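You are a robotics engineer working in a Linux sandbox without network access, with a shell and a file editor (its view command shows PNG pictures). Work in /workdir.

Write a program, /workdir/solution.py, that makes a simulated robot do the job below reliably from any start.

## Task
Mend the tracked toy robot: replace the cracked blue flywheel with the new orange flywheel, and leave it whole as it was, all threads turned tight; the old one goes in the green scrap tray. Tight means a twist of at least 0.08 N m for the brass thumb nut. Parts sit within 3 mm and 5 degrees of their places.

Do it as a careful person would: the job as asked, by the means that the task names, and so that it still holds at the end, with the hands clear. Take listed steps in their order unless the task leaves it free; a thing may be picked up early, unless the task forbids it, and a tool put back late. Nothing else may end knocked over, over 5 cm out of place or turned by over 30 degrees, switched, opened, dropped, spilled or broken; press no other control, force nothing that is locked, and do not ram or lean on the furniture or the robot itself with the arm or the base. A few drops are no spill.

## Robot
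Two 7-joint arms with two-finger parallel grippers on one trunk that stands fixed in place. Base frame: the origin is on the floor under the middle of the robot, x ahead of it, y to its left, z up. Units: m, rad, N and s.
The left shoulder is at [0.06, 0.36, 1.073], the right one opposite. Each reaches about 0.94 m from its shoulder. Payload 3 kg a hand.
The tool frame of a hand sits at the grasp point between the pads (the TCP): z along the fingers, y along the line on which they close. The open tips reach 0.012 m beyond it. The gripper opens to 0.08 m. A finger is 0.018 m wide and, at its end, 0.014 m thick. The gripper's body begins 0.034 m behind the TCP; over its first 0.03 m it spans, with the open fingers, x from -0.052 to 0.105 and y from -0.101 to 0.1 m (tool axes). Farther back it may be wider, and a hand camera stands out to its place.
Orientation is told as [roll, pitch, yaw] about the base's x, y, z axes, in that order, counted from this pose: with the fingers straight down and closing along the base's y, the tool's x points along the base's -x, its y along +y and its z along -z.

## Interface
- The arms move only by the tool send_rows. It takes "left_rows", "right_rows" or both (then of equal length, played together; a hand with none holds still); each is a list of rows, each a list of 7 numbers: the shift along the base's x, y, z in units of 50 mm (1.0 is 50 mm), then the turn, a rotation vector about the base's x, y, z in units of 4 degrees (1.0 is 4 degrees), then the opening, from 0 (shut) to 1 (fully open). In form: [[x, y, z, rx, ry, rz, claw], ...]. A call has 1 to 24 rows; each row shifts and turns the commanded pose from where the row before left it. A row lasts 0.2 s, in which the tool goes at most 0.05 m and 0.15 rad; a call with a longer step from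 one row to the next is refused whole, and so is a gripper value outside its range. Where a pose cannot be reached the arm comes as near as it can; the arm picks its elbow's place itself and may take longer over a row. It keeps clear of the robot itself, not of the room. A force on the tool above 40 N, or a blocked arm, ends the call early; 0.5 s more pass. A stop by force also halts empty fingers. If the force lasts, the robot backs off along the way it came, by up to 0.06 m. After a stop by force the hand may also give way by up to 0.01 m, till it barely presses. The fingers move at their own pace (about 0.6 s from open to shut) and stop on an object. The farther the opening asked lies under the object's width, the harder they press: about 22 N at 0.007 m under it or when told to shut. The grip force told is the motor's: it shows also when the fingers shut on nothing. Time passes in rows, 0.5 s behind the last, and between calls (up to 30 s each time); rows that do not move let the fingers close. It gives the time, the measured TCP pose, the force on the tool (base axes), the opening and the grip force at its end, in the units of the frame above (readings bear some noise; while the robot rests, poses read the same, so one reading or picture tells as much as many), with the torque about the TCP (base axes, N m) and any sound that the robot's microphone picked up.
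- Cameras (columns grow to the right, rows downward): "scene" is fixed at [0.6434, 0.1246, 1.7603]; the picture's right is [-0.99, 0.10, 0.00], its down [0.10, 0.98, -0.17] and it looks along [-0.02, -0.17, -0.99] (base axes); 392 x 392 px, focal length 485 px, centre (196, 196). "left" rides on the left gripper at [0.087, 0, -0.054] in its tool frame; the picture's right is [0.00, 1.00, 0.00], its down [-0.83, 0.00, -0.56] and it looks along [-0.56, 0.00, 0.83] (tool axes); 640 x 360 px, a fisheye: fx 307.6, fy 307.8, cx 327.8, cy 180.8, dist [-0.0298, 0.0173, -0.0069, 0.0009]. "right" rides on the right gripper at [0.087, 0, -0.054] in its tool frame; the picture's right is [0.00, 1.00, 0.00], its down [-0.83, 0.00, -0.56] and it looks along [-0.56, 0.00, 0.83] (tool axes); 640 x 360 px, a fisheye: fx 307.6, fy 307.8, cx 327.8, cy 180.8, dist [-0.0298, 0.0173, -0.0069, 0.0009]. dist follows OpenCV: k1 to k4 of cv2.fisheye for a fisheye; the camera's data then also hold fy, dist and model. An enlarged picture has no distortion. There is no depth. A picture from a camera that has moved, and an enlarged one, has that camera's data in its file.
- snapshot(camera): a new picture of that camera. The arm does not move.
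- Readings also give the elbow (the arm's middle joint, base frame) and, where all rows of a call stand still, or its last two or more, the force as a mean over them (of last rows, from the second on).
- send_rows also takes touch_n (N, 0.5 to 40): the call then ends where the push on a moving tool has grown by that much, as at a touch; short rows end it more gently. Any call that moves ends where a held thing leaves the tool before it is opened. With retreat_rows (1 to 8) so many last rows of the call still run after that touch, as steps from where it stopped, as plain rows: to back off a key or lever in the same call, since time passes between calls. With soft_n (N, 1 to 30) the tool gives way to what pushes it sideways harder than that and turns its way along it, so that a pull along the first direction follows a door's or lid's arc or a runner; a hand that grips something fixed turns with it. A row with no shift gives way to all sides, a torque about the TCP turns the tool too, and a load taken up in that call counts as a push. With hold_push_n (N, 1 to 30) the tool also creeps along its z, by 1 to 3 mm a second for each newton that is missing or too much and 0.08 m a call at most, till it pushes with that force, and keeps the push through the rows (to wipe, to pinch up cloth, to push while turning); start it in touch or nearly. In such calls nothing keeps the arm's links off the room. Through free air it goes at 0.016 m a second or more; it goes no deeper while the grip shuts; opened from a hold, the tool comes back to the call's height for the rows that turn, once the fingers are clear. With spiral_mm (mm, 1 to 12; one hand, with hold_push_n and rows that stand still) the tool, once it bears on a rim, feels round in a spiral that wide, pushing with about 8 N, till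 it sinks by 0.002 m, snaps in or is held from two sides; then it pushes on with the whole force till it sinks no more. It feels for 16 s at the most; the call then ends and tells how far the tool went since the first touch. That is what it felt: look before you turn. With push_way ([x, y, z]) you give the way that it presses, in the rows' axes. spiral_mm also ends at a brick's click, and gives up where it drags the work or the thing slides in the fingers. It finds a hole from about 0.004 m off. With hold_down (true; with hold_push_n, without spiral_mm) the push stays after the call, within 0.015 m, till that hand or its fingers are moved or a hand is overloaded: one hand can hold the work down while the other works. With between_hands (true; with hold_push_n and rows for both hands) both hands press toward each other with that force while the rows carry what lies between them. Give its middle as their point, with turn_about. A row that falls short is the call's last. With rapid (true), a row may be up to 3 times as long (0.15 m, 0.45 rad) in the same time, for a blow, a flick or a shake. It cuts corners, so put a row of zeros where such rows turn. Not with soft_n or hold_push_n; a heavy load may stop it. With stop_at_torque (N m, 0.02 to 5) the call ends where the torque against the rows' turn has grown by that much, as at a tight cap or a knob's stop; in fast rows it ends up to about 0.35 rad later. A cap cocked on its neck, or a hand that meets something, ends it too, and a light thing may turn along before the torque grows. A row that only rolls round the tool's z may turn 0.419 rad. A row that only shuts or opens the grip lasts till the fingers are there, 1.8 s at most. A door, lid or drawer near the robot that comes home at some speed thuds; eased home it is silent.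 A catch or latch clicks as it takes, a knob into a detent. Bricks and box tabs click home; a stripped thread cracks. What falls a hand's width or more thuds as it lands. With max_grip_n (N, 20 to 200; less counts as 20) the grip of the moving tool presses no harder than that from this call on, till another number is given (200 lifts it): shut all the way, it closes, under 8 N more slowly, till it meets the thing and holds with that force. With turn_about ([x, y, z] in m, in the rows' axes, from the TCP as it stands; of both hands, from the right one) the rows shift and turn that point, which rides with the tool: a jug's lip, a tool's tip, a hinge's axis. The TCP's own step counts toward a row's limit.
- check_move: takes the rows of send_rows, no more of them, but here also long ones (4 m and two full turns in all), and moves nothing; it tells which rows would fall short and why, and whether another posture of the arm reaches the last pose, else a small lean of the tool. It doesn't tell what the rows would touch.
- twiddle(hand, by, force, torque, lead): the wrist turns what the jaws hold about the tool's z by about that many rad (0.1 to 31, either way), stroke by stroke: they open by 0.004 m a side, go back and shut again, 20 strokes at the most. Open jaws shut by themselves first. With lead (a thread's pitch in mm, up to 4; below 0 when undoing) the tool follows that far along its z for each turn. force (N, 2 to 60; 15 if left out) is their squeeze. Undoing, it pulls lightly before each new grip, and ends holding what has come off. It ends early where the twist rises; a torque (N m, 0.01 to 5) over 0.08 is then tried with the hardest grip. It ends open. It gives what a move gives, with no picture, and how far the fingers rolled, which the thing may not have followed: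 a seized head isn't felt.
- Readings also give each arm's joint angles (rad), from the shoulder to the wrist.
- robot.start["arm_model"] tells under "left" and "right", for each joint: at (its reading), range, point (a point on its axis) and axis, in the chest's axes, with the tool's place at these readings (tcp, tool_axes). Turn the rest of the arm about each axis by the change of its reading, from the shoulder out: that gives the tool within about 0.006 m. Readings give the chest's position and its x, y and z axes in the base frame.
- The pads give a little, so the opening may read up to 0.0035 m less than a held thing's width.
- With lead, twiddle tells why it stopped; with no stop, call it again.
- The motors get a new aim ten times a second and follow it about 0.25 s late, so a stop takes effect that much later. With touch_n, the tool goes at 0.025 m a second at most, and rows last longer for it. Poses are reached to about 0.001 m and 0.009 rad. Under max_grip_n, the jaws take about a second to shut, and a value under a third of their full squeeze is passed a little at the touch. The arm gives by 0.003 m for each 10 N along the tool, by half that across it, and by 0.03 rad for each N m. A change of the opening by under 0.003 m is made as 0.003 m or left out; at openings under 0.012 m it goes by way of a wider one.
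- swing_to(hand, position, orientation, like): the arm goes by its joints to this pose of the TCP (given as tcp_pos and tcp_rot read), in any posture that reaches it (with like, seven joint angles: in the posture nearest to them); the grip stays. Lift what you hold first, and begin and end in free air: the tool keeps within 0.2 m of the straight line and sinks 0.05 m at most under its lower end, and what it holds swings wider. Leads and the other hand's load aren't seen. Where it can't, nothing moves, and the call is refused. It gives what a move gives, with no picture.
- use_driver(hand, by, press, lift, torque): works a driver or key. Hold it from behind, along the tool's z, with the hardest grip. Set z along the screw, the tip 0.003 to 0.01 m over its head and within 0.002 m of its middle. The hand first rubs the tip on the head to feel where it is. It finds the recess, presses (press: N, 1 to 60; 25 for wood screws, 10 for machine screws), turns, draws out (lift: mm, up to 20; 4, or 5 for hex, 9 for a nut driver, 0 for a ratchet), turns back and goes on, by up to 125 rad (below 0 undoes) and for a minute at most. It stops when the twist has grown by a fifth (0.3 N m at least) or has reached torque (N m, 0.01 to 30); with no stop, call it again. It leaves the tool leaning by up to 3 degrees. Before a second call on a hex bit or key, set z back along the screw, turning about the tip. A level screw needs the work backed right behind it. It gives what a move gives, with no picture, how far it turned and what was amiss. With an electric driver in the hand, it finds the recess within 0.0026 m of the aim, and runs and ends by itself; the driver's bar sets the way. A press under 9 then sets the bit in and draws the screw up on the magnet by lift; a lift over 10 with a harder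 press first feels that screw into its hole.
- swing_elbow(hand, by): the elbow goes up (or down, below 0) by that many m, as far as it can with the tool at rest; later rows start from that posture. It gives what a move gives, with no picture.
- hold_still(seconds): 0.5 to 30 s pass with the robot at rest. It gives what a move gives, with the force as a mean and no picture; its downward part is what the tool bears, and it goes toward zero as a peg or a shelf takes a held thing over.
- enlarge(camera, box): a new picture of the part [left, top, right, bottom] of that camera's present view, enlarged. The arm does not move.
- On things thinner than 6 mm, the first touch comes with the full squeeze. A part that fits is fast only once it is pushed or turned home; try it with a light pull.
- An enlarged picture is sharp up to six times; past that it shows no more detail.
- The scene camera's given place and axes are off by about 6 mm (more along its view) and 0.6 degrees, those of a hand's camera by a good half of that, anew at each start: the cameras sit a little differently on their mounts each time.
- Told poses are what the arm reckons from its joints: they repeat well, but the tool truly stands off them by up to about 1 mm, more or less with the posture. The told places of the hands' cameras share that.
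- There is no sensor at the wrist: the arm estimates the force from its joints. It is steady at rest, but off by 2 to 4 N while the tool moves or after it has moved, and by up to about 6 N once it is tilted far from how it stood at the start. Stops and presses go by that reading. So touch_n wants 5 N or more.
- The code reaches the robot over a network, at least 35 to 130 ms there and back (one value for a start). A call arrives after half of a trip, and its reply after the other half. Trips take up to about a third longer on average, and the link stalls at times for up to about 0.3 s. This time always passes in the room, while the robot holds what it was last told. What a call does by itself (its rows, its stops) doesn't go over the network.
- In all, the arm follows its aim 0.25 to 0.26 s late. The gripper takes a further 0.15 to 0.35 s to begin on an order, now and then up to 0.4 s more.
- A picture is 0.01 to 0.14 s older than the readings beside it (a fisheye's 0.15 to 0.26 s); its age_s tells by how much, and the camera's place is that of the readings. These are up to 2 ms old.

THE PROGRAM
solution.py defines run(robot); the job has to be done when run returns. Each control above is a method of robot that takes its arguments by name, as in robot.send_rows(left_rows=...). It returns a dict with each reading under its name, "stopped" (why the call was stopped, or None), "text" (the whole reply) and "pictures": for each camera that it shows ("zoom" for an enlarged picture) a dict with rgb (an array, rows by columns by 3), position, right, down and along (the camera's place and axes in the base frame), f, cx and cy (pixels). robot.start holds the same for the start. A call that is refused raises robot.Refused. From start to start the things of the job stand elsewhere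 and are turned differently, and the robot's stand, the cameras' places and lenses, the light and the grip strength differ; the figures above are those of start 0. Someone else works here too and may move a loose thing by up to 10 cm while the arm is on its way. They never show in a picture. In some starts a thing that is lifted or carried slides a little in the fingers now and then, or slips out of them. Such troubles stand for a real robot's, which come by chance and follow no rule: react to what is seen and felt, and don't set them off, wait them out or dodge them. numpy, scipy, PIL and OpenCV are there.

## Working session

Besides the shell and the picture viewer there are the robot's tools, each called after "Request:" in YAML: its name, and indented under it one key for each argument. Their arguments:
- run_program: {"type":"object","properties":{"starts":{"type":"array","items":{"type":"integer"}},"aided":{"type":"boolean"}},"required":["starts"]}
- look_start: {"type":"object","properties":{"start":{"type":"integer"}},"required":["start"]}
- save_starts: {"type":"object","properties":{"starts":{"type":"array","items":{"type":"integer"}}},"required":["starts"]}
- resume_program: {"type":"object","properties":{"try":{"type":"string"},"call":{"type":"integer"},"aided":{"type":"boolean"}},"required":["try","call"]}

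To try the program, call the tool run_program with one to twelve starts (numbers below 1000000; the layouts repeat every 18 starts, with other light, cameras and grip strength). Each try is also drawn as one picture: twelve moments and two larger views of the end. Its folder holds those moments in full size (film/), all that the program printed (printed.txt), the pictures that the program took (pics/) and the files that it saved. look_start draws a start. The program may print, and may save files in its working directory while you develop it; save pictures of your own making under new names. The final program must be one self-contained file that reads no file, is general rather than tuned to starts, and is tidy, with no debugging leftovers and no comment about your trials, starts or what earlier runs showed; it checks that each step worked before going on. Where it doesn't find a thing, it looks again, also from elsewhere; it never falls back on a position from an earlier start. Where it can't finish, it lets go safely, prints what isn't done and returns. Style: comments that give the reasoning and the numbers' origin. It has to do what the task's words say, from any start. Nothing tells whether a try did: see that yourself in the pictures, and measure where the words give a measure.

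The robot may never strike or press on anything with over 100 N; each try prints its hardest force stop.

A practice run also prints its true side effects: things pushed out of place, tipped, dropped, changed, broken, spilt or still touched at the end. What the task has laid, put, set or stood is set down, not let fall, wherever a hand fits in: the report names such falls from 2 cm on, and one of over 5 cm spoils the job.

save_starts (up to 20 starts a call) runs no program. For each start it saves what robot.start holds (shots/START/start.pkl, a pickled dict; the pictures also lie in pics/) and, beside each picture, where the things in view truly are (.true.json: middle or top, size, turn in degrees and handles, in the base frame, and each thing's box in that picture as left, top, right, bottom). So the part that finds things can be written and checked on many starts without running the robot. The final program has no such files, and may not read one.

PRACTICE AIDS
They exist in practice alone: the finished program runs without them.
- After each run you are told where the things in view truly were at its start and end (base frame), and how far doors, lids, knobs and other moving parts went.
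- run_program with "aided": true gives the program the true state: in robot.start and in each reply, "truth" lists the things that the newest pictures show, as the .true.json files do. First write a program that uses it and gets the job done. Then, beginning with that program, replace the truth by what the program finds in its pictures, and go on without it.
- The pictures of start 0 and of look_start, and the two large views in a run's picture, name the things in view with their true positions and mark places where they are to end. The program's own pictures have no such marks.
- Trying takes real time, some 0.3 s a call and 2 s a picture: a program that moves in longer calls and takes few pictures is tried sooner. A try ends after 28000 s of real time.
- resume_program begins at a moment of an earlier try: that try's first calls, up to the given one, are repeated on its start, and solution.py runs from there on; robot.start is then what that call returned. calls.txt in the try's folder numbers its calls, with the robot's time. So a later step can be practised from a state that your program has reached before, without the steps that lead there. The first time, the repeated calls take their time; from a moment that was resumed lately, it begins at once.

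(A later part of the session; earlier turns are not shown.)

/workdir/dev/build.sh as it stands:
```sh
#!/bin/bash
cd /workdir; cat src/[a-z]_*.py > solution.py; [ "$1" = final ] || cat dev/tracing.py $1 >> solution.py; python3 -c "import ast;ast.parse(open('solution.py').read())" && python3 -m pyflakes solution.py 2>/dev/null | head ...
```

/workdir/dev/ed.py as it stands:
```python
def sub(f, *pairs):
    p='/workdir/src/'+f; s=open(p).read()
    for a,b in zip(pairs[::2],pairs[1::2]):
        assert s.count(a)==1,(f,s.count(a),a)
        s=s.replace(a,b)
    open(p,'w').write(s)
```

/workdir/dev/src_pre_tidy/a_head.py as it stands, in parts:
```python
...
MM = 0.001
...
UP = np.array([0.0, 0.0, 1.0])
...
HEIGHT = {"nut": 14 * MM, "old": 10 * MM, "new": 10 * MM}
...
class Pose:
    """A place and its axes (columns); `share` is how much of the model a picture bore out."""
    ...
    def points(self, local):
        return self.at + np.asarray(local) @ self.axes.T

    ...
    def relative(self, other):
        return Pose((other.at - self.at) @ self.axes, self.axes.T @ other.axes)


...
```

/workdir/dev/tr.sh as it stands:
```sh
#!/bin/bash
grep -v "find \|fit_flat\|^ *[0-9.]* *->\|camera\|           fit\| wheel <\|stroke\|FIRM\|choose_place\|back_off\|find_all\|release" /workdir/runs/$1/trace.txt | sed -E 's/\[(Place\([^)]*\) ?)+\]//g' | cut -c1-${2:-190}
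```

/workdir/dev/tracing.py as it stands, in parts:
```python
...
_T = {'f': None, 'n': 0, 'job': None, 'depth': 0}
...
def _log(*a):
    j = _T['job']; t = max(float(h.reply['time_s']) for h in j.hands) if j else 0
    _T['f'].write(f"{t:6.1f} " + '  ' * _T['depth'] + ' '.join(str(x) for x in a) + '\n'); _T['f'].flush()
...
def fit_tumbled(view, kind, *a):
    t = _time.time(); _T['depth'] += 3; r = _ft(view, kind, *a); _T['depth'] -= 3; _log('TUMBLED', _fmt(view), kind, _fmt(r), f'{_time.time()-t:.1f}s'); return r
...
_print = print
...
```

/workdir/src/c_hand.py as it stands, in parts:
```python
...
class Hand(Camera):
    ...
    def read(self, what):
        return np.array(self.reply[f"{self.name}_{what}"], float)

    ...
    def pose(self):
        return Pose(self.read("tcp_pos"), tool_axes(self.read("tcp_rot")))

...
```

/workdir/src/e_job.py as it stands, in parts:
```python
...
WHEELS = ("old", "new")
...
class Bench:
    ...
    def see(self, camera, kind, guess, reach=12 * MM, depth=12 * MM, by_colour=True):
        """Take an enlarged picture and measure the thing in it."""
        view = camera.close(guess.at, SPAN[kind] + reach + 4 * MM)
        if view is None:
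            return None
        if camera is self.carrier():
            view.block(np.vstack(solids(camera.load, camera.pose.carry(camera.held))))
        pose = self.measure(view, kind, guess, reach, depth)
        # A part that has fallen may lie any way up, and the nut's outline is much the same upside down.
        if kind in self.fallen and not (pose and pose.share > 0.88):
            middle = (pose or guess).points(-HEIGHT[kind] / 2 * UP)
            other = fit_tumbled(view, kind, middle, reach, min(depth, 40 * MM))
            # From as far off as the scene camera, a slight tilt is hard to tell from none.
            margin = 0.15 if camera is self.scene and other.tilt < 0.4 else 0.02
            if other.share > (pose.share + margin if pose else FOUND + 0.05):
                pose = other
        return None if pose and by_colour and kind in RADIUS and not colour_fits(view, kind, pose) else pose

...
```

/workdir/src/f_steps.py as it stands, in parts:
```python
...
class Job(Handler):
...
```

Request:
resume_program:
  try: "064_start197"
  call: 158

```text
start 197: the program ran to its end; ended at 558 s after 198 calls; force stops 0; side effects: none; picture: runs/065_start197/film.png
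truly, at the start (base frame, m): tracked toy robot middle [0.724, 0.013, 0.833], turned -88.0 degrees; orange flywheel middle [0.873, 0.07, 0.805], turned -4.0 degrees; brass thumb nut middle [0.724, 0.017, 0.863], turned -88.0 degrees; cracked blue flywheel middle [0.724, 0.017, 0.851], turned -88.0 degrees; green scrap tray top [0.79, -0.13, 0.804], turned -87.0 degrees; green scrap tray middle [0.79, -0.13, 0.813], turned -87.0 degrees
truly, at the end (base frame, m): tracked toy robot middle [0.727, 0.016, 0.833], turned -90.0 degrees; orange flywheel middle [0.727, 0.022, 0.851], turned -93.0 degrees; brass thumb nut middle [0.727, 0.021, 0.863], turned -50.0 degrees; cracked blue flywheel middle [0.789, -0.13, 0.809], turned -44.0 degrees; green scrap tray top [0.794, -0.128, 0.804], turned -86.0 degrees
truly, parts that move: red score dial turns from 0 (shut) to 200 (open) degrees: 0 at the start, 0 to 0 on the way, 0 at the end; blue score dial turns from 0 (shut) to 200 (open) degrees: 0 at the start, 0 to 0 on the way, 0 at the end; white flipper toy robot rear wheels turns from 0 (shut) to 360 (open) degrees: -0 at the start, -0 to -0 on the way, -0 at the end; white flipper toy robot front wheels turns from 0 (shut) to 360 (open) degrees: -0 at the start, -0 to -0 on the way, -0 at the end; grey scoop of the white robot turns from 0 (shut) to 70 (open) degrees: -0 at the start, -0 to -0 on the way, -0 at the end
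Trying to put the nut back on: the thumb nut is not where it was.
undone None
```

```bash
cd /workdir; cat > dev/xslip.py <<'E'
# practice only: let the load go at a random point of a carry, to exercise the recovery
_travel = Job.travel
def _tv(self, hand, *a, **k):
    rng = _T.setdefault('rng', np.random.default_rng(int(abs(self.robot.start['pictures']['scene']['rgb'].sum()))))
    if hand.load and _T.get('drops', 0) < 3 and rng.random() < 0.45:
        def follow(path, step, **s):
            del hand.follow
            pts = np.vstack([hand.aim, path]); d = np.r_[0, np.cumsum(np.linalg.norm(np.diff(pts[:, :3], axis=0), axis=1))]
            if d[-1] < 0.06: return hand.follow(path, step)
            cut = rng.uniform(0.0, d[-1] - 0.02); s_ = np.arange(0.015, min(cut + 0.05, d[-1]), 0.015)
            new = np.array([np.interp(s_, d, pts[:, i]) for i in range(7)]).T; new[:, 6] = np.where(s_ > cut, hand.width + 0.008, 0); new[-1, 6] = hand.width + 0.008
            hand.follow(new, 0.0151); hand.reply['stopped'] = 'practice drop'; _T['drops'] = _T.get('drops', 0) + 1
            _log('DROP', hand.load, hand.pose.at); return False
        hand.follow = follow
    return _travel(self, hand, *a, **k)
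Job.travel = _tv
_run0 = _run
def _run(robot):
    _T.pop('rng', None); _T['drops'] = 0; _run0(robot)
def print(*a):
    _log('PRINT', *a)
    if 'on its way.' not in a[0]: _print(a[0].replace('Trying to ', '').replace(' out of the fingers', ''))
E
dev/build.sh dev/xslip.py
```

```text
2085 solution.py
```

Request:
run_program:
  starts: [360,361,362,363,364,365,366,367,368]
  aided: true

```text
start 360: the program ran to its end; ended at 972 s after 602 calls; force stops 0; side effects: none; picture: runs/066_start360/film.png
truly, at the start (base frame, m): tracked toy robot middle [0.819, -0.136, 0.833], turned -117.0 degrees; orange flywheel middle [0.726, 0.2, 0.805], turned 54.0 degrees; brass thumb nut middle [0.821, -0.132, 0.863], turned -117.0 degrees; cracked blue flywheel middle [0.821, -0.132, 0.851], turned -117.0 degrees; green scrap tray top [0.693, -0.004, 0.804], turned 94.0 degrees; green scrap tray middle [0.693, -0.004, 0.813], turned 94.0 degrees
truly, at the end (base frame, m): tracked toy robot middle [0.82, -0.131, 0.833], turned -122.0 degrees; orange flywheel middle [0.822, -0.127, 0.851], turned 60.0 degrees; brass thumb nut middle [0.822, -0.127, 0.863], turned 15.0 degrees; cracked blue flywheel middle [0.692, -0.006, 0.809], turned -116.0 degrees; green scrap tray top [0.693, -0.004, 0.804], turned 94.0 degrees
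truly, parts that move: red score dial turns from 0 (shut) to 200 (open) degrees: 0 at the start, 0 to 0 on the way, 0 at the end; blue score dial turns from 0 (shut) to 200 (open) degrees: 0 at the start, 0 to 0 on the way, 0 at the end; white flipper toy robot rear wheels turns from 0 (shut) to 360 (open) degrees: -0 at the start, -0 to -0 on the way, -0 at the end; white flipper toy robot front wheels turns from 0 (shut) to 360 (open) degrees: -0 at the start, -0 to -0 on the way, -0 at the end; grey scoop of the white robot turns from 0 (shut) to 70 (open) degrees: -0 at the start, -0 to -0 on the way, -0 at the end
The blue flywheel has slipped.
lay the old wheel in the tray: there was no way to take the blue flywheel where it lay.
lay the old wheel in the tray: the blue flywheel lies otherwise than was planned for.
lay the old wheel in the tray: the blue flywheel was moved.
lay the old wheel in the tray: the blue flywheel lies otherwise than was planned for.
lay the old wheel in the tray: the blue flywheel lies otherwise than was planned for.
lay the old wheel in the tray: the blue flywheel lies otherwise than was planned for.
lay the old wheel in the tray: the fingers did not shut on the blue flywheel.
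lay the old wheel in the tray: the blue flywheel lies otherwise than was planned for.
lay the old wheel in the tray: the blue flywheel lies otherwise than was planned for.
The orange flywheel has slipped.
The toy robot is mended.

start 361: the program ran to its end; ended at 493 s after 334 calls; force stops 0; side effects: none; picture: runs/066_start361/film.png
truly, at the start (base frame, m): tracked toy robot middle [0.612, 0.015, 0.833], turned -93.0 degrees; orange flywheel middle [0.708, 0.218, 0.805], turned -86.0 degrees; brass thumb nut middle [0.612, 0.019, 0.863], turned -93.0 degrees; cracked blue flywheel middle [0.612, 0.019, 0.851], turned -93.0 degrees; green scrap tray top [0.69, -0.13, 0.804], turned -87.0 degrees; green scrap tray middle [0.69, -0.13, 0.813], turned -87.0 degrees; blue armour brick middle [0.891, 0.375, 0.842], turned 10.0 degrees; white flipper toy robot rear wheels middle [0.894, 0.375, 0.811], turned to -0.0 degrees (shut 0.0, open 360.0); white flipper toy robot middle [0.931, 0.382, 0.819], turned 10.0 degrees; white flipper toy robot front wheels middle [0.938, 0.383, 0.811], turned to -0.0 degrees (shut 0.0, open 360.0); trophy cup middle [0.885, 0.05, 0.853], turned -100.0 degrees; grey scoop of the white robot middle [0.948, 0.385, 0.824], turned to -0.0 degrees (shut 0.0, open 70.0)
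truly, at the end (base frame, m): tracked toy robot middle [0.618, 0.014, 0.833], turned -93.0 degrees; orange flywheel middle [0.619, 0.018, 0.851], turned -94.0 degrees; brass thumb nut middle [0.619, 0.018, 0.863], turned 91.0 degrees; cracked blue flywheel middle [0.69, -0.129, 0.809], turned -84.0 degrees; green scrap tray top [0.69, -0.13, 0.804], turned -87.0 degrees
truly, parts that move: white flipper toy robot rear wheels turns from 0 (shut) to 360 (open) degrees: -0 at the start, -0 to -0 on the way, -0 at the end; white flipper toy robot front wheels turns from 0 (shut) to 360 (open) degrees: -0 at the start, -0 to -0 on the way, -0 at the end; grey scoop of the white robot turns from 0 (shut) to 70 (open) degrees: -0 at the start, -0 to -0 on the way, -0 at the end; blue score dial turns from 0 (shut) to 200 (open) degrees: 0 at the start, 0 to 0 on the way, 0 at the end; red score dial turns from 0 (shut) to 200 (open) degrees: 0 at the start, 0 to 0 on the way, 0 at the end
The orange flywheel has slipped.
The orange flywheel has slipped.
The orange flywheel has slipped.
The toy robot is mended.

start 362: the program ran to its end; ended at 450 s after 297 calls; force stops 0; side effects: none; picture: runs/066_start362/film.png
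truly, at the start (base frame, m): tracked toy robot middle [0.537, 0.091, 0.833], turned -145.0 degrees; orange flywheel middle [0.513, 0.21, 0.805], turned 144.0 degrees; brass thumb nut middle [0.54, 0.093, 0.863], turned -145.0 degrees; cracked blue flywheel middle [0.54, 0.093, 0.851], turned -145.0 degrees; green scrap tray top [0.59, -0.08, 0.804], turned -87.0 degrees; green scrap tray middle [0.59, -0.08, 0.813], turned -87.0 degrees; blue score dial middle [0.803, -0.119, 0.817], turned to 0.0 degrees (shut 0.0, open 200.0); red score dial middle [0.803, -0.027, 0.817], turned to 0.0 degrees (shut 0.0, open 200.0); trophy cup middle [0.785, 0.1, 0.853], turned -100.0 degrees; blue armour brick middle [0.791, 0.425, 0.842], turned 10.0 degrees; white flipper toy robot rear wheels middle [0.794, 0.425, 0.811], turned to -0.0 degrees (shut 0.0, open 360.0); index card middle [0.95, -0.07, 0.8], turned -87.0 degrees
truly, at the end (base frame, m): tracked toy robot middle [0.539, 0.088, 0.833], turned -144.0 degrees; orange flywheel middle [0.543, 0.091, 0.851], turned -143.0 degrees; brass thumb nut middle [0.542, 0.091, 0.863], turned -26.0 degrees; cracked blue flywheel middle [0.591, -0.081, 0.809], turned -174.0 degrees; green scrap tray top [0.59, -0.08, 0.804], turned -87.0 degrees
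truly, parts that move: blue score dial turns from 0 (shut) to 200 (open) degrees: 0 at the start, 0 to 0 on the way, 0 at the end; red score dial turns from 0 (shut) to 200 (open) degrees: 0 at the start, 0 to 0 on the way, 0 at the end; white flipper toy robot rear wheels turns from 0 (shut) to 360 (open) degrees: -0 at the start, -0 to -0 on the way, -0 at the end; white flipper toy robot front wheels turns from 0 (shut) to 360 (open) degrees: -0 at the start, -0 to -0 on the way, -0 at the end; grey scoop of the white robot turns from 0 (shut) to 70 (open) degrees: -0 at the start, -0 to -0 on the way, -0 at the end
The thumb nut has slipped.
The blue flywheel has slipped.
The toy robot is mended.

start 363: the program ran to its end; ended at 565 s after 393 calls; force stops 0; side effects: none; picture: runs/066_start363/film.png
truly, at the start (base frame, m): tracked toy robot middle [0.718, -0.019, 0.833], turned -178.0 degrees; orange flywheel middle [0.62, 0.113, 0.805], turned 143.0 degrees; brass thumb nut middle [0.722, -0.018, 0.863], turned -178.0 degrees; cracked blue flywheel middle [0.722, -0.019, 0.851], turned -178.0 degrees; green scrap tray top [0.639, -0.153, 0.804], turned 60.0 degrees; green scrap tray middle [0.639, -0.153, 0.813], turned 60.0 degrees; blue score dial middle [0.853, -0.269, 0.817], turned to 0.0 degrees (shut 0.0, open 200.0); red score dial middle [0.853, -0.177, 0.817], turned to 0.0 degrees (shut 0.0, open 200.0); trophy cup middle [0.835, -0.05, 0.853], turned -100.0 degrees
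truly, at the end (base frame, m): tracked toy robot middle [0.703, -0.021, 0.833], turned 178.0 degrees; orange flywheel middle [0.708, -0.021, 0.851], turned 178.0 degrees; brass thumb nut middle [0.708, -0.021, 0.863], turned -13.0 degrees; cracked blue flywheel middle [0.638, -0.154, 0.809], turned -174.0 degrees; green scrap tray top [0.639, -0.153, 0.804], turned 60.0 degrees
truly, parts that move: blue score dial turns from 0 (shut) to 200 (open) degrees: 0 at the start, 0 to 0 on the way, 0 at the end; red score dial turns from 0 (shut) to 200 (open) degrees: 0 at the start, 0 to 0 on the way, 0 at the end; white flipper toy robot rear wheels turns from 0 (shut) to 360 (open) degrees: -0 at the start, -0 to -0 on the way, -0 at the end; grey scoop of the white robot turns from 0 (shut) to 70 (open) degrees: -0 at the start, -0 to -0 on the way, -0 at the end; white flipper toy robot front wheels turns from 0 (shut) to 360 (open) degrees: -0 at the start, -0 to -0 on the way, -0 at the end
The thumb nut has slipped.
The toy robot is mended.

start 364: the program ran to its end; ended at 561 s after 355 calls; force stops 0; side effects: none; picture: runs/066_start364/film.png
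truly, at the start (base frame, m): tracked toy robot middle [0.717, 0.019, 0.833], turned -132.0 degrees; orange flywheel middle [0.799, 0.185, 0.805], turned -160.0 degrees; brass thumb nut middle [0.72, 0.022, 0.863], turned -132.0 degrees; cracked blue flywheel middle [0.72, 0.022, 0.851], turned -132.0 degrees; green scrap tray top [0.74, -0.13, 0.804], turned -87.0 degrees; green scrap tray middle [0.74, -0.13, 0.813], turned -87.0 degrees
truly, at the end (base frame, m): tracked toy robot middle [0.718, 0.021, 0.833], turned -135.0 degrees; orange flywheel middle [0.721, 0.024, 0.851], turned -133.0 degrees; brass thumb nut middle [0.721, 0.025, 0.863], turned 43.0 degrees; cracked blue flywheel middle [0.739, -0.13, 0.809], turned -129.0 degrees; green scrap tray top [0.74, -0.13, 0.804], turned -87.0 degrees
truly, parts that move: red score dial turns from 0 (shut) to 200 (open) degrees: 0 at the start, 0 to 0 on the way, 0 at the end; blue score dial turns from 0 (shut) to 200 (open) degrees: 0 at the start, 0 to 0 on the way, 0 at the end; white flipper toy robot rear wheels turns from 0 (shut) to 360 (open) degrees: -0 at the start, -0 to -0 on the way, -0 at the end; white flipper toy robot front wheels turns from 0 (shut) to 360 (open) degrees: -0 at the start, -0 to -0 on the way, -0 at the end; grey scoop of the white robot turns from 0 (shut) to 70 (open) degrees: -0 at the start, -0 to -0 on the way, -0 at the end
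The orange flywheel has slipped.
The orange flywheel has slipped.
The toy robot is mended.

start 365: the program ran to its end; ended at 638 s after 412 calls; force stops 0; side effects: none; picture: runs/066_start365/film.png
truly, at the start (base frame, m): tracked toy robot middle [0.646, 0.035, 0.833], turned -145.0 degrees; orange flywheel middle [0.766, 0.016, 0.805], turned -61.0 degrees; brass thumb nut middle [0.65, 0.038, 0.863], turned -145.0 degrees; cracked blue flywheel middle [0.65, 0.038, 0.851], turned -145.0 degrees; green scrap tray top [0.69, -0.13, 0.804], turned -87.0 degrees; green scrap tray middle [0.69, -0.13, 0.813], turned -87.0 degrees
truly, at the end (base frame, m): tracked toy robot middle [0.647, 0.036, 0.833], turned -145.0 degrees; orange flywheel middle [0.652, 0.038, 0.851], turned -146.0 degrees; brass thumb nut middle [0.651, 0.038, 0.863], turned 144.0 degrees; cracked blue flywheel middle [0.689, -0.13, 0.809], turned -168.0 degrees; green scrap tray top [0.69, -0.13, 0.804], turned -87.0 degrees
truly, parts that move: red score dial turns from 0 (shut) to 200 (open) degrees: 0 at the start, 0 to 0 on the way, 0 at the end; blue score dial turns from 0 (shut) to 200 (open) degrees: 0 at the start, 0 to 0 on the way, 0 at the end; white flipper toy robot rear wheels turns from 0 (shut) to 360 (open) degrees: -0 at the start, -0 to -0 on the way, -0 at the end; white flipper toy robot front wheels turns from 0 (shut) to 360 (open) degrees: -0 at the start, -0 to -0 on the way, -0 at the end; grey scoop of the white robot turns from 0 (shut) to 70 (open) degrees: -0 at the start, -0 to -0 on the way, -0 at the end
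The blue flywheel has slipped.
The thumb nut has slipped.
The thumb nut has slipped.
The thumb nut has slipped.
The toy robot is mended.

start 366: the program ran to its end; ended at 392 s after 254 calls; force stops 0; side effects: none; picture: runs/066_start366/film.png
truly, at the start (base frame, m): tracked toy robot middle [0.595, 0.141, 0.833], turned -159.0 degrees; orange flywheel middle [0.599, 0.27, 0.805], turned -131.0 degrees; brass thumb nut middle [0.6, 0.143, 0.863], turned -159.0 degrees; cracked blue flywheel middle [0.6, 0.143, 0.851], turned -159.0 degrees; green scrap tray top [0.59, -0.08, 0.804], turned -87.0 degrees; green scrap tray middle [0.59, -0.08, 0.813], turned -87.0 degrees; blue armour brick middle [0.791, 0.425, 0.842], turned 10.0 degrees; white flipper toy robot rear wheels middle [0.794, 0.425, 0.811], turned to -0.0 degrees (shut 0.0, open 360.0); white flipper toy robot middle [0.831, 0.432, 0.819], turned 10.0 degrees; trophy cup middle [0.785, 0.1, 0.853], turned -100.0 degrees; blue score dial middle [0.803, -0.119, 0.817], turned to 0.0 degrees (shut 0.0, open 200.0); red score dial middle [0.803, -0.027, 0.817], turned to 0.0 degrees (shut 0.0, open 200.0); white flipper toy robot front wheels middle [0.838, 0.433, 0.811], turned to -0.0 degrees (shut 0.0, open 360.0); grey scoop of the white robot middle [0.848, 0.435, 0.824], turned to -0.0 degrees (shut 0.0, open 70.0)
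truly, at the end (base frame, m): tracked toy robot middle [0.593, 0.145, 0.833], turned -171.0 degrees; orange flywheel middle [0.598, 0.146, 0.851], turned -173.0 degrees; brass thumb nut middle [0.598, 0.146, 0.863], turned -113.0 degrees; cracked blue flywheel middle [0.592, -0.079, 0.809], turned -157.0 degrees; green scrap tray top [0.59, -0.08, 0.804], turned -87.0 degrees
truly, parts that move: white flipper toy robot rear wheels turns from 0 (shut) to 360 (open) degrees: -0 at the start, -0 to -0 on the way, -0 at the end; blue score dial turns from 0 (shut) to 200 (open) degrees: 0 at the start, 0 to 0 on the way, 0 at the end; red score dial turns from 0 (shut) to 200 (open) degrees: 0 at the start, 0 to 0 on the way, 0 at the end; white flipper toy robot front wheels turns from 0 (shut) to 360 (open) degrees: -0 at the start, -0 to -0 on the way, -0 at the end; grey scoop of the white robot turns from 0 (shut) to 70 (open) degrees: -0 at the start, -0 to -0 on the way, -0 at the end
The thumb nut has slipped.
The toy robot is mended.

start 367: the program ran to its end; ended at 556 s after 374 calls; force stops 0; side effects: none; picture: runs/066_start367/film.png
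truly, at the start (base frame, m): tracked toy robot middle [0.755, 0.016, 0.833], turned -126.0 degrees; orange flywheel middle [0.624, 0.008, 0.805], turned -139.0 degrees; brass thumb nut middle [0.757, 0.02, 0.863], turned -126.0 degrees; cracked blue flywheel middle [0.757, 0.02, 0.851], turned -126.0 degrees; green scrap tray top [0.69, -0.13, 0.804], turned -87.0 degrees; green scrap tray middle [0.69, -0.13, 0.813], turned -87.0 degrees; blue armour brick middle [0.891, 0.375, 0.842], turned 10.0 degrees; white flipper toy robot rear wheels middle [0.894, 0.375, 0.811], turned to -0.0 degrees (shut 0.0, open 360.0); white flipper toy robot middle [0.931, 0.382, 0.819], turned 10.0 degrees; blue score dial middle [0.903, -0.169, 0.817], turned to 0.0 degrees (shut 0.0, open 200.0); white flipper toy robot front wheels middle [0.938, 0.383, 0.811], turned to -0.0 degrees (shut 0.0, open 360.0); grey scoop of the white robot middle [0.948, 0.385, 0.824], turned to -0.0 degrees (shut 0.0, open 70.0); trophy cup middle [0.885, 0.05, 0.853], turned -100.0 degrees; red score dial middle [0.903, -0.077, 0.817], turned to 0.0 degrees (shut 0.0, open 200.0)
truly, at the end (base frame, m): tracked toy robot middle [0.75, 0.021, 0.833], turned -134.0 degrees; orange flywheel middle [0.753, 0.025, 0.851], turned -137.0 degrees; brass thumb nut middle [0.753, 0.025, 0.863], turned 119.0 degrees; cracked blue flywheel middle [0.692, -0.128, 0.809], turned -95.0 degrees; green scrap tray top [0.69, -0.13, 0.804], turned -87.0 degrees
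truly, parts that move: white flipper toy robot rear wheels turns from 0 (shut) to 360 (open) degrees: -0 at the start, -0 to -0 on the way, -0 at the end; blue score dial turns from 0 (shut) to 200 (open) degrees: 0 at the start, 0 to 0 on the way, 0 at the end; white flipper toy robot front wheels turns from 0 (shut) to 360 (open) degrees: -0 at the start, -0 to -0 on the way, -0 at the end; grey scoop of the white robot turns from 0 (shut) to 70 (open) degrees: -0 at the start, -0 to -0 on the way, -0 at the end; red score dial turns from 0 (shut) to 200 (open) degrees: 0 at the start, 0 to 0 on the way, 0 at the end
The orange flywheel has slipped.
The orange flywheel has slipped.
The toy robot is mended.

start 368: the program ran to its end; ended at 1395 s after 934 calls; force stops 0; side effects: flywheel on the floor; picture: runs/066_start368/film.png
truly, at the start (base frame, m): tracked toy robot middle [0.707, 0.046, 0.833], turned -132.0 degrees; orange flywheel middle [0.769, 0.168, 0.805], turned 160.0 degrees; brass thumb nut middle [0.71, 0.05, 0.863], turned -132.0 degrees; cracked blue flywheel middle [0.71, 0.05, 0.851], turned -132.0 degrees; green scrap tray top [0.74, -0.13, 0.804], turned -87.0 degrees; green scrap tray middle [0.74, -0.13, 0.813], turned -87.0 degrees; blue score dial middle [0.953, -0.168, 0.817], turned to 0.0 degrees (shut 0.0, open 200.0); red score dial middle [0.953, -0.077, 0.817], turned to 0.0 degrees (shut 0.0, open 200.0); blue armour brick middle [0.94, 0.375, 0.842], turned 10.0 degrees; trophy cup middle [0.935, 0.05, 0.853], turned -100.0 degrees
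truly, at the end (base frame, m): tracked toy robot middle [0.704, 0.044, 0.833], turned -124.0 degrees; orange flywheel middle [0.244, -0.11, 0.005], turned -46.0 degrees; brass thumb nut middle [0.691, 0.15, 0.807], turned 55.0 degrees; cracked blue flywheel middle [0.738, -0.128, 0.809], turned -125.0 degrees; green scrap tray top [0.74, -0.13, 0.804], turned -87.0 degrees
truly, parts that move: blue score dial turns from 0 (shut) to 200 (open) degrees: 0 at the start, 0 to 0 on the way, 0 at the end; red score dial turns from 0 (shut) to 200 (open) degrees: 0 at the start, 0 to 0 on the way, 0 at the end; white flipper toy robot rear wheels turns from 0 (shut) to 360 (open) degrees: -0 at the start, -0 to -0 on the way, -0 at the end; grey scoop of the white robot turns from 0 (shut) to 70 (open) degrees: -0 at the start, -0 to -0 on the way, -0 at the end; white flipper toy robot front wheels turns from 0 (shut) to 360 (open) degrees: -0 at the start, -0 to -0 on the way, -0 at the end
The thumb nut has slipped.
The orange flywheel has slipped.
find the things again: the orange flywheel is nowhere to be seen.
find the things again: the orange flywheel is nowhere to be seen.
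find the things again: the orange flywheel is nowhere to be seen.
find the things again: the orange flywheel is nowhere to be seen.
find the things again: the orange flywheel is nowhere to be seen.
find the things again: the orange flywheel is nowhere to be seen.
find the things again: the orange flywheel is nowhere to be seen.
find the things again: the orange flywheel is nowhere to be seen.
find the things again: the orange flywheel is nowhere to be seen.
find the things again: the orange flywheel is nowhere to be seen.
find the things again: the orange flywheel is nowhere to be seen.
Could not find the things again. Not done: the new wheel put on, the nut tightened on it, the finished toy checked.
```

```bash
cd /workdir; dev/tr.sh 066_start360 170 | sed -n '/DROP old/,/mount new/p' | grep -v "STATE\|scrap_old\|take old\|UNWIND\|close_on\|look_closely" | head -75; grep -A1 "DROP" runs/066_start368/trace.txt | cut -c1-150
```

```text
 246.9     DROP old [ 0.7806 -0.092   0.8903]
 246.9 PRINT Trying to lay the old wheel in the tray: the right hand was stopped on its way.
 246.9   PRINT The blue flywheel has slipped out of the fingers.
 254.2     fit pic46 nut <[0.7133, -0.1228, 0.8124] yaw -31.7 tilt 0.5 s 0.68> off [-5.3, -1.7, -2.6]
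 254.2     TUMBLED pic47 old <[0.7778, -0.0894, 0.8775] yaw -125.9 tilt 90.7 s 0.35> 0.7s
 254.2     TUMBLED pic49 old <[0.7568, -0.1081, 0.8337] yaw 4.8 tilt 36.9 s 0.30> 0.7s
 254.2     TUMBLED pic50 old <[1.1339, 0.351, 0.8449] yaw -55.2 tilt 17.4 s 0.42> 0.7s
 254.2     TUMBLED pic51 old <[0.9947, 0.3296, 0.8349] yaw -52.3 tilt 36.6 s 0.42> 0.9s
 254.2     TUMBLED pic52 old <[0.8285, -0.1256, 0.8505] yaw 36.3 tilt 90.4 s 0.39> 0.9s
 263.6     TUMBLED pic54 old <[0.7504, -0.114, 0.8335] yaw 20.8 tilt 90.0 s 0.37> 1.3s
 263.6     TUMBLED pic55 old <[1.0236, -0.2173, 0.8062] yaw -4.1 tilt 18.6 s 0.37> 0.9s
 263.6     TUMBLED pic56 old <[0.6994, 0.0222, 0.8745] yaw -15.3 tilt 72.9 s 0.31> 1.2s
 263.6     TUMBLED pic57 old <[0.4522, -0.2916, 0.8764] yaw -58.0 tilt 16.5 s 0.23> 0.9s
 272.5     TUMBLED pic59 old <[0.7582, -0.1414, 0.8758] yaw 34.9 tilt 72.7 s 0.35> 1.1s
 272.5     TUMBLED pic60 old <[1.0192, -0.2067, 0.8048] yaw -56.9 tilt 71.0 s 0.34> 0.9s
 272.5     TUMBLED pic61 old <[1.0548, -0.1554, 0.8705] yaw -23.3 tilt 17.8 s 0.36> 1.0s
 272.5     TUMBLED pic62 old <[1.1548, -0.2084, 0.7974] yaw 75.0 tilt 71.2 s 0.42> 0.9s
 281.7     TUMBLED pic65 old <[0.6621, -0.0958, 0.8688] yaw -62.0 tilt 39.5 s 0.30> 1.2s
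 281.7     TUMBLED pic66 old <[0.8074, -0.1407, 0.8023] yaw -25.8 tilt 34.9 s 0.40> 1.1s
 281.7     TUMBLED pic67 old <[0.7452, -0.1087, 0.8099] yaw 90.1 tilt 53.7 s 0.29> 1.1s
 297.3     TUMBLED pic69 old <[0.7608, -0.1064, 0.833] yaw 25.0 tilt 90.1 s 0.66> 0.9s
 311.8       TUMBLED pic71 old <[0.764, -0.1127, 0.8282] yaw 55.8 tilt 71.2 s 0.33> 1.3s
 311.8     choose_grip old  -> None
 311.8   set_aside old
 314.8         TUMBLED pic72 old <[0.7691, -0.1103, 0.8409] yaw 71.0 tilt 72.1 s 0.37> 1.2s
 314.8       choose_grip old  -> None
 314.8     extend_map right old
 335.6     choose_grip old  -> None
 335.6     draw_clear old
 347.0       STOP right stopped in row 15 (right hand): the force on the tool changed by as much as goal [ 0.7576 -0.1094  0.8533  0.     -0.      1.2217  0.    ] at [ 0.
 349.4 PRINT Trying to lay the old wheel in the tray: there was no way to take the blue flywheel where it lay.
 355.2     fit pic80 nut <[0.7129, -0.1225, 0.814] yaw -31.9 tilt 0.6 s 0.71> off [0.3, -0.2, -0.9]
 355.2     TUMBLED pic81 old <[0.7537, -0.1111, 0.8271] yaw 59.7 tilt 33.8 s 0.27> 0.8s
 355.2     TUMBLED pic83 old <[1.1335, 0.3525, 0.8355] yaw -47.2 tilt 18.3 s 0.42> 0.8s
 355.2     TUMBLED pic84 old <[0.9848, 0.3359, 0.8276] yaw 37.9 tilt 35.2 s 0.43> 0.9s
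 355.2     TUMBLED pic85 old <[0.7548, -0.0926, 0.8309] yaw 36.3 tilt 53.9 s 0.30> 0.6s
 355.2     TUMBLED pic86 old <[0.8212, -0.1346, 0.856] yaw 6.9 tilt 54.6 s 0.36> 0.7s
 365.1     TUMBLED pic88 old <[0.7714, -0.099, 0.8083] yaw -144.7 tilt 89.6 s 0.35> 0.9s
 365.1     TUMBLED pic89 old <[0.7135, -0.0246, 0.8645] yaw 43.9 tilt 34.8 s 0.31> 0.9s
 365.1     TUMBLED pic90 old <[0.8629, -0.152, 0.7941] yaw -49.6 tilt 54.5 s 0.38> 1.0s
 365.1     TUMBLED pic91 old <[0.6689, -0.0332, 0.8062] yaw -42.5 tilt 0.2 s 0.34> 0.9s
 374.0     TUMBLED pic93 old <[0.7619, -0.0753, 0.8041] yaw 20.2 tilt 89.6 s 0.32> 0.9s
 374.0     TUMBLED pic94 old <[1.0331, -0.2181, 0.7889] yaw -48.1 tilt 17.6 s 0.31> 0.8s
 374.0     TUMBLED pic95 old <[1.1445, -0.2081, 0.8126] yaw 74.5 tilt 71.9 s 0.40> 0.7s
 374.0     TUMBLED pic96 old <[0.6662, 0.0342, 0.8185] yaw -46.1 tilt 71.3 s 0.30> 0.9s
 382.5     TUMBLED pic99 old <[0.7608, -0.096, 0.8431] yaw 33.0 tilt 91.4 s 0.40> 0.9s
 382.5     TUMBLED pic100 old <[0.6777, -0.1108, 0.8841] yaw 82.6 tilt 41.1 s 0.44> 0.9s
 382.5     TUMBLED pic101 old <[0.8057, -0.1387, 0.803] yaw -47.1 tilt 18.4 s 0.39> 0.9s
 397.8     TUMBLED pic103 old <[0.7683, -0.1239, 0.8007] yaw 31.9 tilt 87.2 s 0.44> 0.8s
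 397.8     TUMBLED pic105 old <[0.7261, -0.0557, 0.805] yaw 2.0 tilt 91.7 s 0.30> 0.9s
 397.8     TUMBLED pic106 old <[0.6714, 0.0439, 0.824] yaw -0.0 tilt 90.1 s 0.34> 1.2s
 405.7     TUMBLED pic109 old <[0.7526, -0.0938, 0.83] yaw 26.8 tilt 89.6 s 0.82> 1.0s
 419.8       TUMBLED pic111 old <[0.7568, -0.0974, 0.8083] yaw 24.8 tilt 72.8 s 0.35> 1.0s
 419.8     choose_grip old  -> None
 419.8   set_aside old
 422.7         TUMBLED pic112 old <[0.7711, -0.0951, 0.8369] yaw 30.6 tilt 54.0 s 0.36> 1.2s
 422.7       choose_grip old  -> Grip(right lean -0.25 yaw 2.24 w 0.048)
 428.8         TUMBLED pic113 old <[0.7544, -0.0884, 0.8238] yaw 27.2 tilt 89.9 s 0.87> 1.2s
 428.8 PRINT Trying to lay the old wheel in the tray: the blue flywheel lies otherwise than was planned for.
 435.9       TUMBLED pic114 old <[0.77, -0.1037, 0.8297] yaw -31.7 tilt 52.3 s 0.30> 1.0s
 435.9     choose_grip old  -> None
 435.9   set_aside old
 438.6         TUMBLED pic115 old <[0.7692, -0.1043, 0.8284] yaw -31.5 tilt 53.1 s 0.30> 1.0s
 438.6       choose_grip old  -> Grip(right lean -0.40 yaw -0.92 w 0.058)
 453.4         TUMBLED pic117 old <[0.7594, -0.0979, 0.8234] yaw 26.8 tilt 89.8 s 0.86> 0.9s
 453.4 PRINT Trying to lay the old wheel in the tray: the blue flywheel was moved.
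 465.8       TUMBLED pic118 old <[0.7747, -0.0923, 0.8404] yaw 18.4 tilt 55.1 s 0.34> 1.0s
 465.8     choose_grip old  -> None
 465.8   set_aside old
 468.5         TUMBLED pic119 old <[0.7708, -0.087, 0.8548] yaw 34.4 tilt 39.6 s 0.33> 1.2s
 468.5       choose_grip old  -> Grip(right lean -0.40 yaw 2.22 w 0.058)
 474.4         TUMBLED pic120 old <[0.7545, -0.0888, 0.8238] yaw 27.3 tilt 89.8 s 0.88> 1.1s
 474.4 PRINT Trying to lay the old wheel in the tray: the blue flywheel lies otherwise than was planned for.
 481.6       TUMBLED pic121 old <[0.77, -0.1036, 0.8286] yaw -30.8 tilt 53.6 s 0.35> 1.0s
 481.6     choose_grip old  -> None
 177.6       DROP nut [0.6913 0.1591 0.8336]
 177.6 PRINT Trying to take off the nut: the left hand was stopped on its way.
--
 264.8   DROP new [0.709  0.0526 0.923 ]
 264.8 PRINT Trying to put on the new wheel: the left hand was stopped on its way.
```

```bash
cd /workdir; dev/tr.sh 066_start360 170 | sed -n '/^ 481.6/,/mount new/p' | grep -v "STATE\|scrap_old\|take old\|UNWIND\|close_on\|look_closely\| s 0.[234]\|None\|set_aside" | tail -32; grep " wheel <" runs/066_start360/trace.txt | awk '$1>300 && $1<640' | grep "s 0.[5-9]" | cut -c1-120 | head -20
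```

```text
 484.4       choose_grip old  -> Grip(left lean -0.40 yaw -0.92 w 0.058)
 484.4       calibrate left old
 527.6       choose_grip old  -> Grip(left lean -0.40 yaw -0.92 w 0.058)
 534.9         TUMBLED pic135 old <[0.7586, -0.0981, 0.8247] yaw 26.7 tilt 89.7 s 0.83> 0.9s
 534.9 PRINT Trying to lay the old wheel in the tray: the blue flywheel lies otherwise than was planned for.
 551.1       choose_grip old  -> Grip(right lean -0.40 yaw 2.22 w 0.058)
 556.2         TUMBLED pic138 old <[0.7548, -0.0886, 0.8238] yaw 27.3 tilt 89.7 s 0.89> 1.2s
 556.2 PRINT Trying to lay the old wheel in the tray: the blue flywheel lies otherwise than was planned for.
 565.4       choose_grip old  -> Grip(right lean 0.50 yaw 2.22 w 0.058)
 579.6 PRINT Trying to lay the old wheel in the tray: the fingers did not shut on the blue flywheel.
 587.8     fit pic146 nut <[0.7125, -0.1222, 0.8153] yaw -31.8 tilt 0.6 s 0.70> off [-0.1, 0.1, 0.3]
 596.6     choose_grip old  -> Grip(right lean 0.00 yaw -0.98 w 0.058)
 606.6       TUMBLED pic150 old <[0.7496, -0.1028, 0.8242] yaw 24.3 tilt 89.7 s 0.81> 1.4s
 606.6 PRINT Trying to lay the old wheel in the tray: the blue flywheel lies otherwise than was planned for.
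 617.7     choose_grip old  -> Grip(right lean 0.00 yaw 2.17 w 0.058)
 622.2       TUMBLED pic152 old <[0.7455, -0.094, 0.8241] yaw 24.2 tilt 89.8 s 0.88> 1.2s
 622.2 PRINT Trying to lay the old wheel in the tray: the blue flywheel lies otherwise than was planned for.
 628.0     choose_grip old  -> Grip(right lean 0.00 yaw -0.98 w 0.058)
 638.0       TUMBLED pic154 old <[0.7498, -0.1028, 0.8243] yaw 24.3 tilt 89.7 s 0.80> 1.2s
 642.7       TUMBLED pic155 old <[0.7497, -0.1027, 0.8239] yaw 24.3 tilt 89.8 s 0.88> 1.1s
 646.9     lay right 
 661.9       STOP right stopped in row 9 (right hand): the force on the tool changed by as much as  goal [0.6644 0.1215 0.8197 0.3395 0.7    3.3032 0.    ] at [0.6638 0.1
 661.9       lower_onto right [0.6729, 0.119, 0.8257] -> True
 664.4       TUMBLED pic158 old <[0.6678, 0.1211, 0.8097] yaw 63.5 tilt 0.2 s 0.90> 0.9s
 664.4     choose_grip old  -> Grip(left lean 0.00 yaw -2.21 w 0.048)
 687.5   lay left 
 696.6     STOP left stopped in row 8 (left hand): the force on the tool changed by as much as w goal [ 0.6921 -0.0056  0.8116 -0.0037  0.0037 -2.2057  0.    ] at [ 0.692
 696.6     lower_onto left [0.6928, -0.0052, 0.8159] -> True
 699.1 mount new 3.1527
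 304.0     fit pic70 wheel <[0.7256, 0.1986, 0.8068] yaw 54.1 tilt 0.2 s 0.94> off [1.3, 0.6, -4.2]
 311.8       fit pic71 wheel <[0.7577, -0.115, 0.8254] yaw 27.1 tilt 90.0 s 0.82> off [-6.0, -7.0, 0.5]
 314.8         fit pic72 wheel <[0.7575, -0.1147, 0.8252] yaw 27.2 tilt 90.0 s 0.83> off [-0.2, 0.3, -0.1]
 355.2     fit pic82 wheel <[0.7255, 0.1986, 0.8071] yaw 53.9 tilt 0.4 s 0.94> off [8.5, 3.6, -28.8]
 382.5     fit pic98 wheel <[0.725, 0.2, 0.8112] yaw 53.2 tilt 0.3 s 0.91> off [-14.5, 30.5, -24.7]
 397.8     fit pic104 wheel <[0.7315, 0.2033, 0.8146] yaw 53.7 tilt 1.2 s 0.94> off [-2.0, 2.3, -21.3]
 405.7     fit pic108 wheel <[0.7204, 0.2032, 0.8152] yaw 53.1 tilt 0.3 s 0.89> off [12.4, -5.3, -20.7]
 411.5     fit pic110 wheel <[0.7256, 0.1986, 0.8068] yaw 54.1 tilt 0.2 s 0.94> off [1.3, 0.6, -4.2]
 419.8       fit pic111 wheel <[0.7596, -0.0977, 0.8247] yaw 27.2 tilt 89.9 s 0.73> off [5.3, -3.0, -0.2]
 422.7         fit pic112 wheel <[0.7608, -0.0966, 0.8263] yaw 28.6 tilt 89.6 s 0.66> off [1.2, 1.1, 1.6]
 428.8         fit pic113 wheel <[0.7589, -0.0973, 0.8237] yaw 27.3 tilt 90.2 s 0.80> off [-1.9, -0.7, -6.6]
 435.9       fit pic114 wheel <[0.7549, -0.0888, 0.8243] yaw 27.2 tilt 90.1 s 0.80> off [0.5, -0.4, -0.6]
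 438.6         fit pic115 wheel <[0.7548, -0.0888, 0.8246] yaw 27.2 tilt 90.1 s 0.83> off [-0.1, -0.0, -0.3]
 449.9         fit pic116 wheel <[0.7545, -0.0884, 0.824] yaw 27.1 tilt 90.4 s 0.88> off [-0.3, 0.4, -0.8]
 453.4         fit pic117 wheel <[0.7549, -0.0889, 0.8234] yaw 27.1 tilt 90.1 s 0.84> off [0.4, -0.5, -1.5]
 465.8       fit pic118 wheel <[0.7596, -0.0974, 0.8245] yaw 27.2 tilt 89.9 s 0.75> off [0.2, 0.4, -0.4]
 468.5         fit pic119 wheel <[0.7596, -0.0976, 0.8249] yaw 27.2 tilt 89.9 s 0.73> off [0.0, -0.2, 0.2]
 474.4         fit pic120 wheel <[0.7591, -0.0977, 0.8237] yaw 27.3 tilt 90.2 s 0.85> off [-0.6, -0.1, -1.2]
 481.6       fit pic121 wheel <[0.7547, -0.089, 0.8244] yaw 27.2 tilt 90.1 s 0.80> off [0.2, -0.2, -0.5]
 484.4         fit pic122 wheel <[0.7546, -0.0888, 0.8241] yaw 27.2 tilt 90.1 s 0.81> off [-0.2, 0.2, -0.7]
```

```bash
cd /workdir; python3 - <<'E'
exec(open('dev/ed.py').read())
sub('e_job.py',
'''            other = fit_tumbled(view, kind, middle, reach, min(depth, 40 * MM))
''','''            other = fit_tumbled(view, kind, middle, reach, min(depth, 40 * MM))
            # Either face of a wheel that stands on its rim can pass for its top: keep to the same one.
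            if kind in WHEELS and guess.relative(other).tilt > 2.8:
                other = Pose(other.points(-HEIGHT[kind] * UP), other.axes * [1, -1, -1], other.share)
''')
E
dev/build.sh dev/xslip.py
```

```text
2088 solution.py
```

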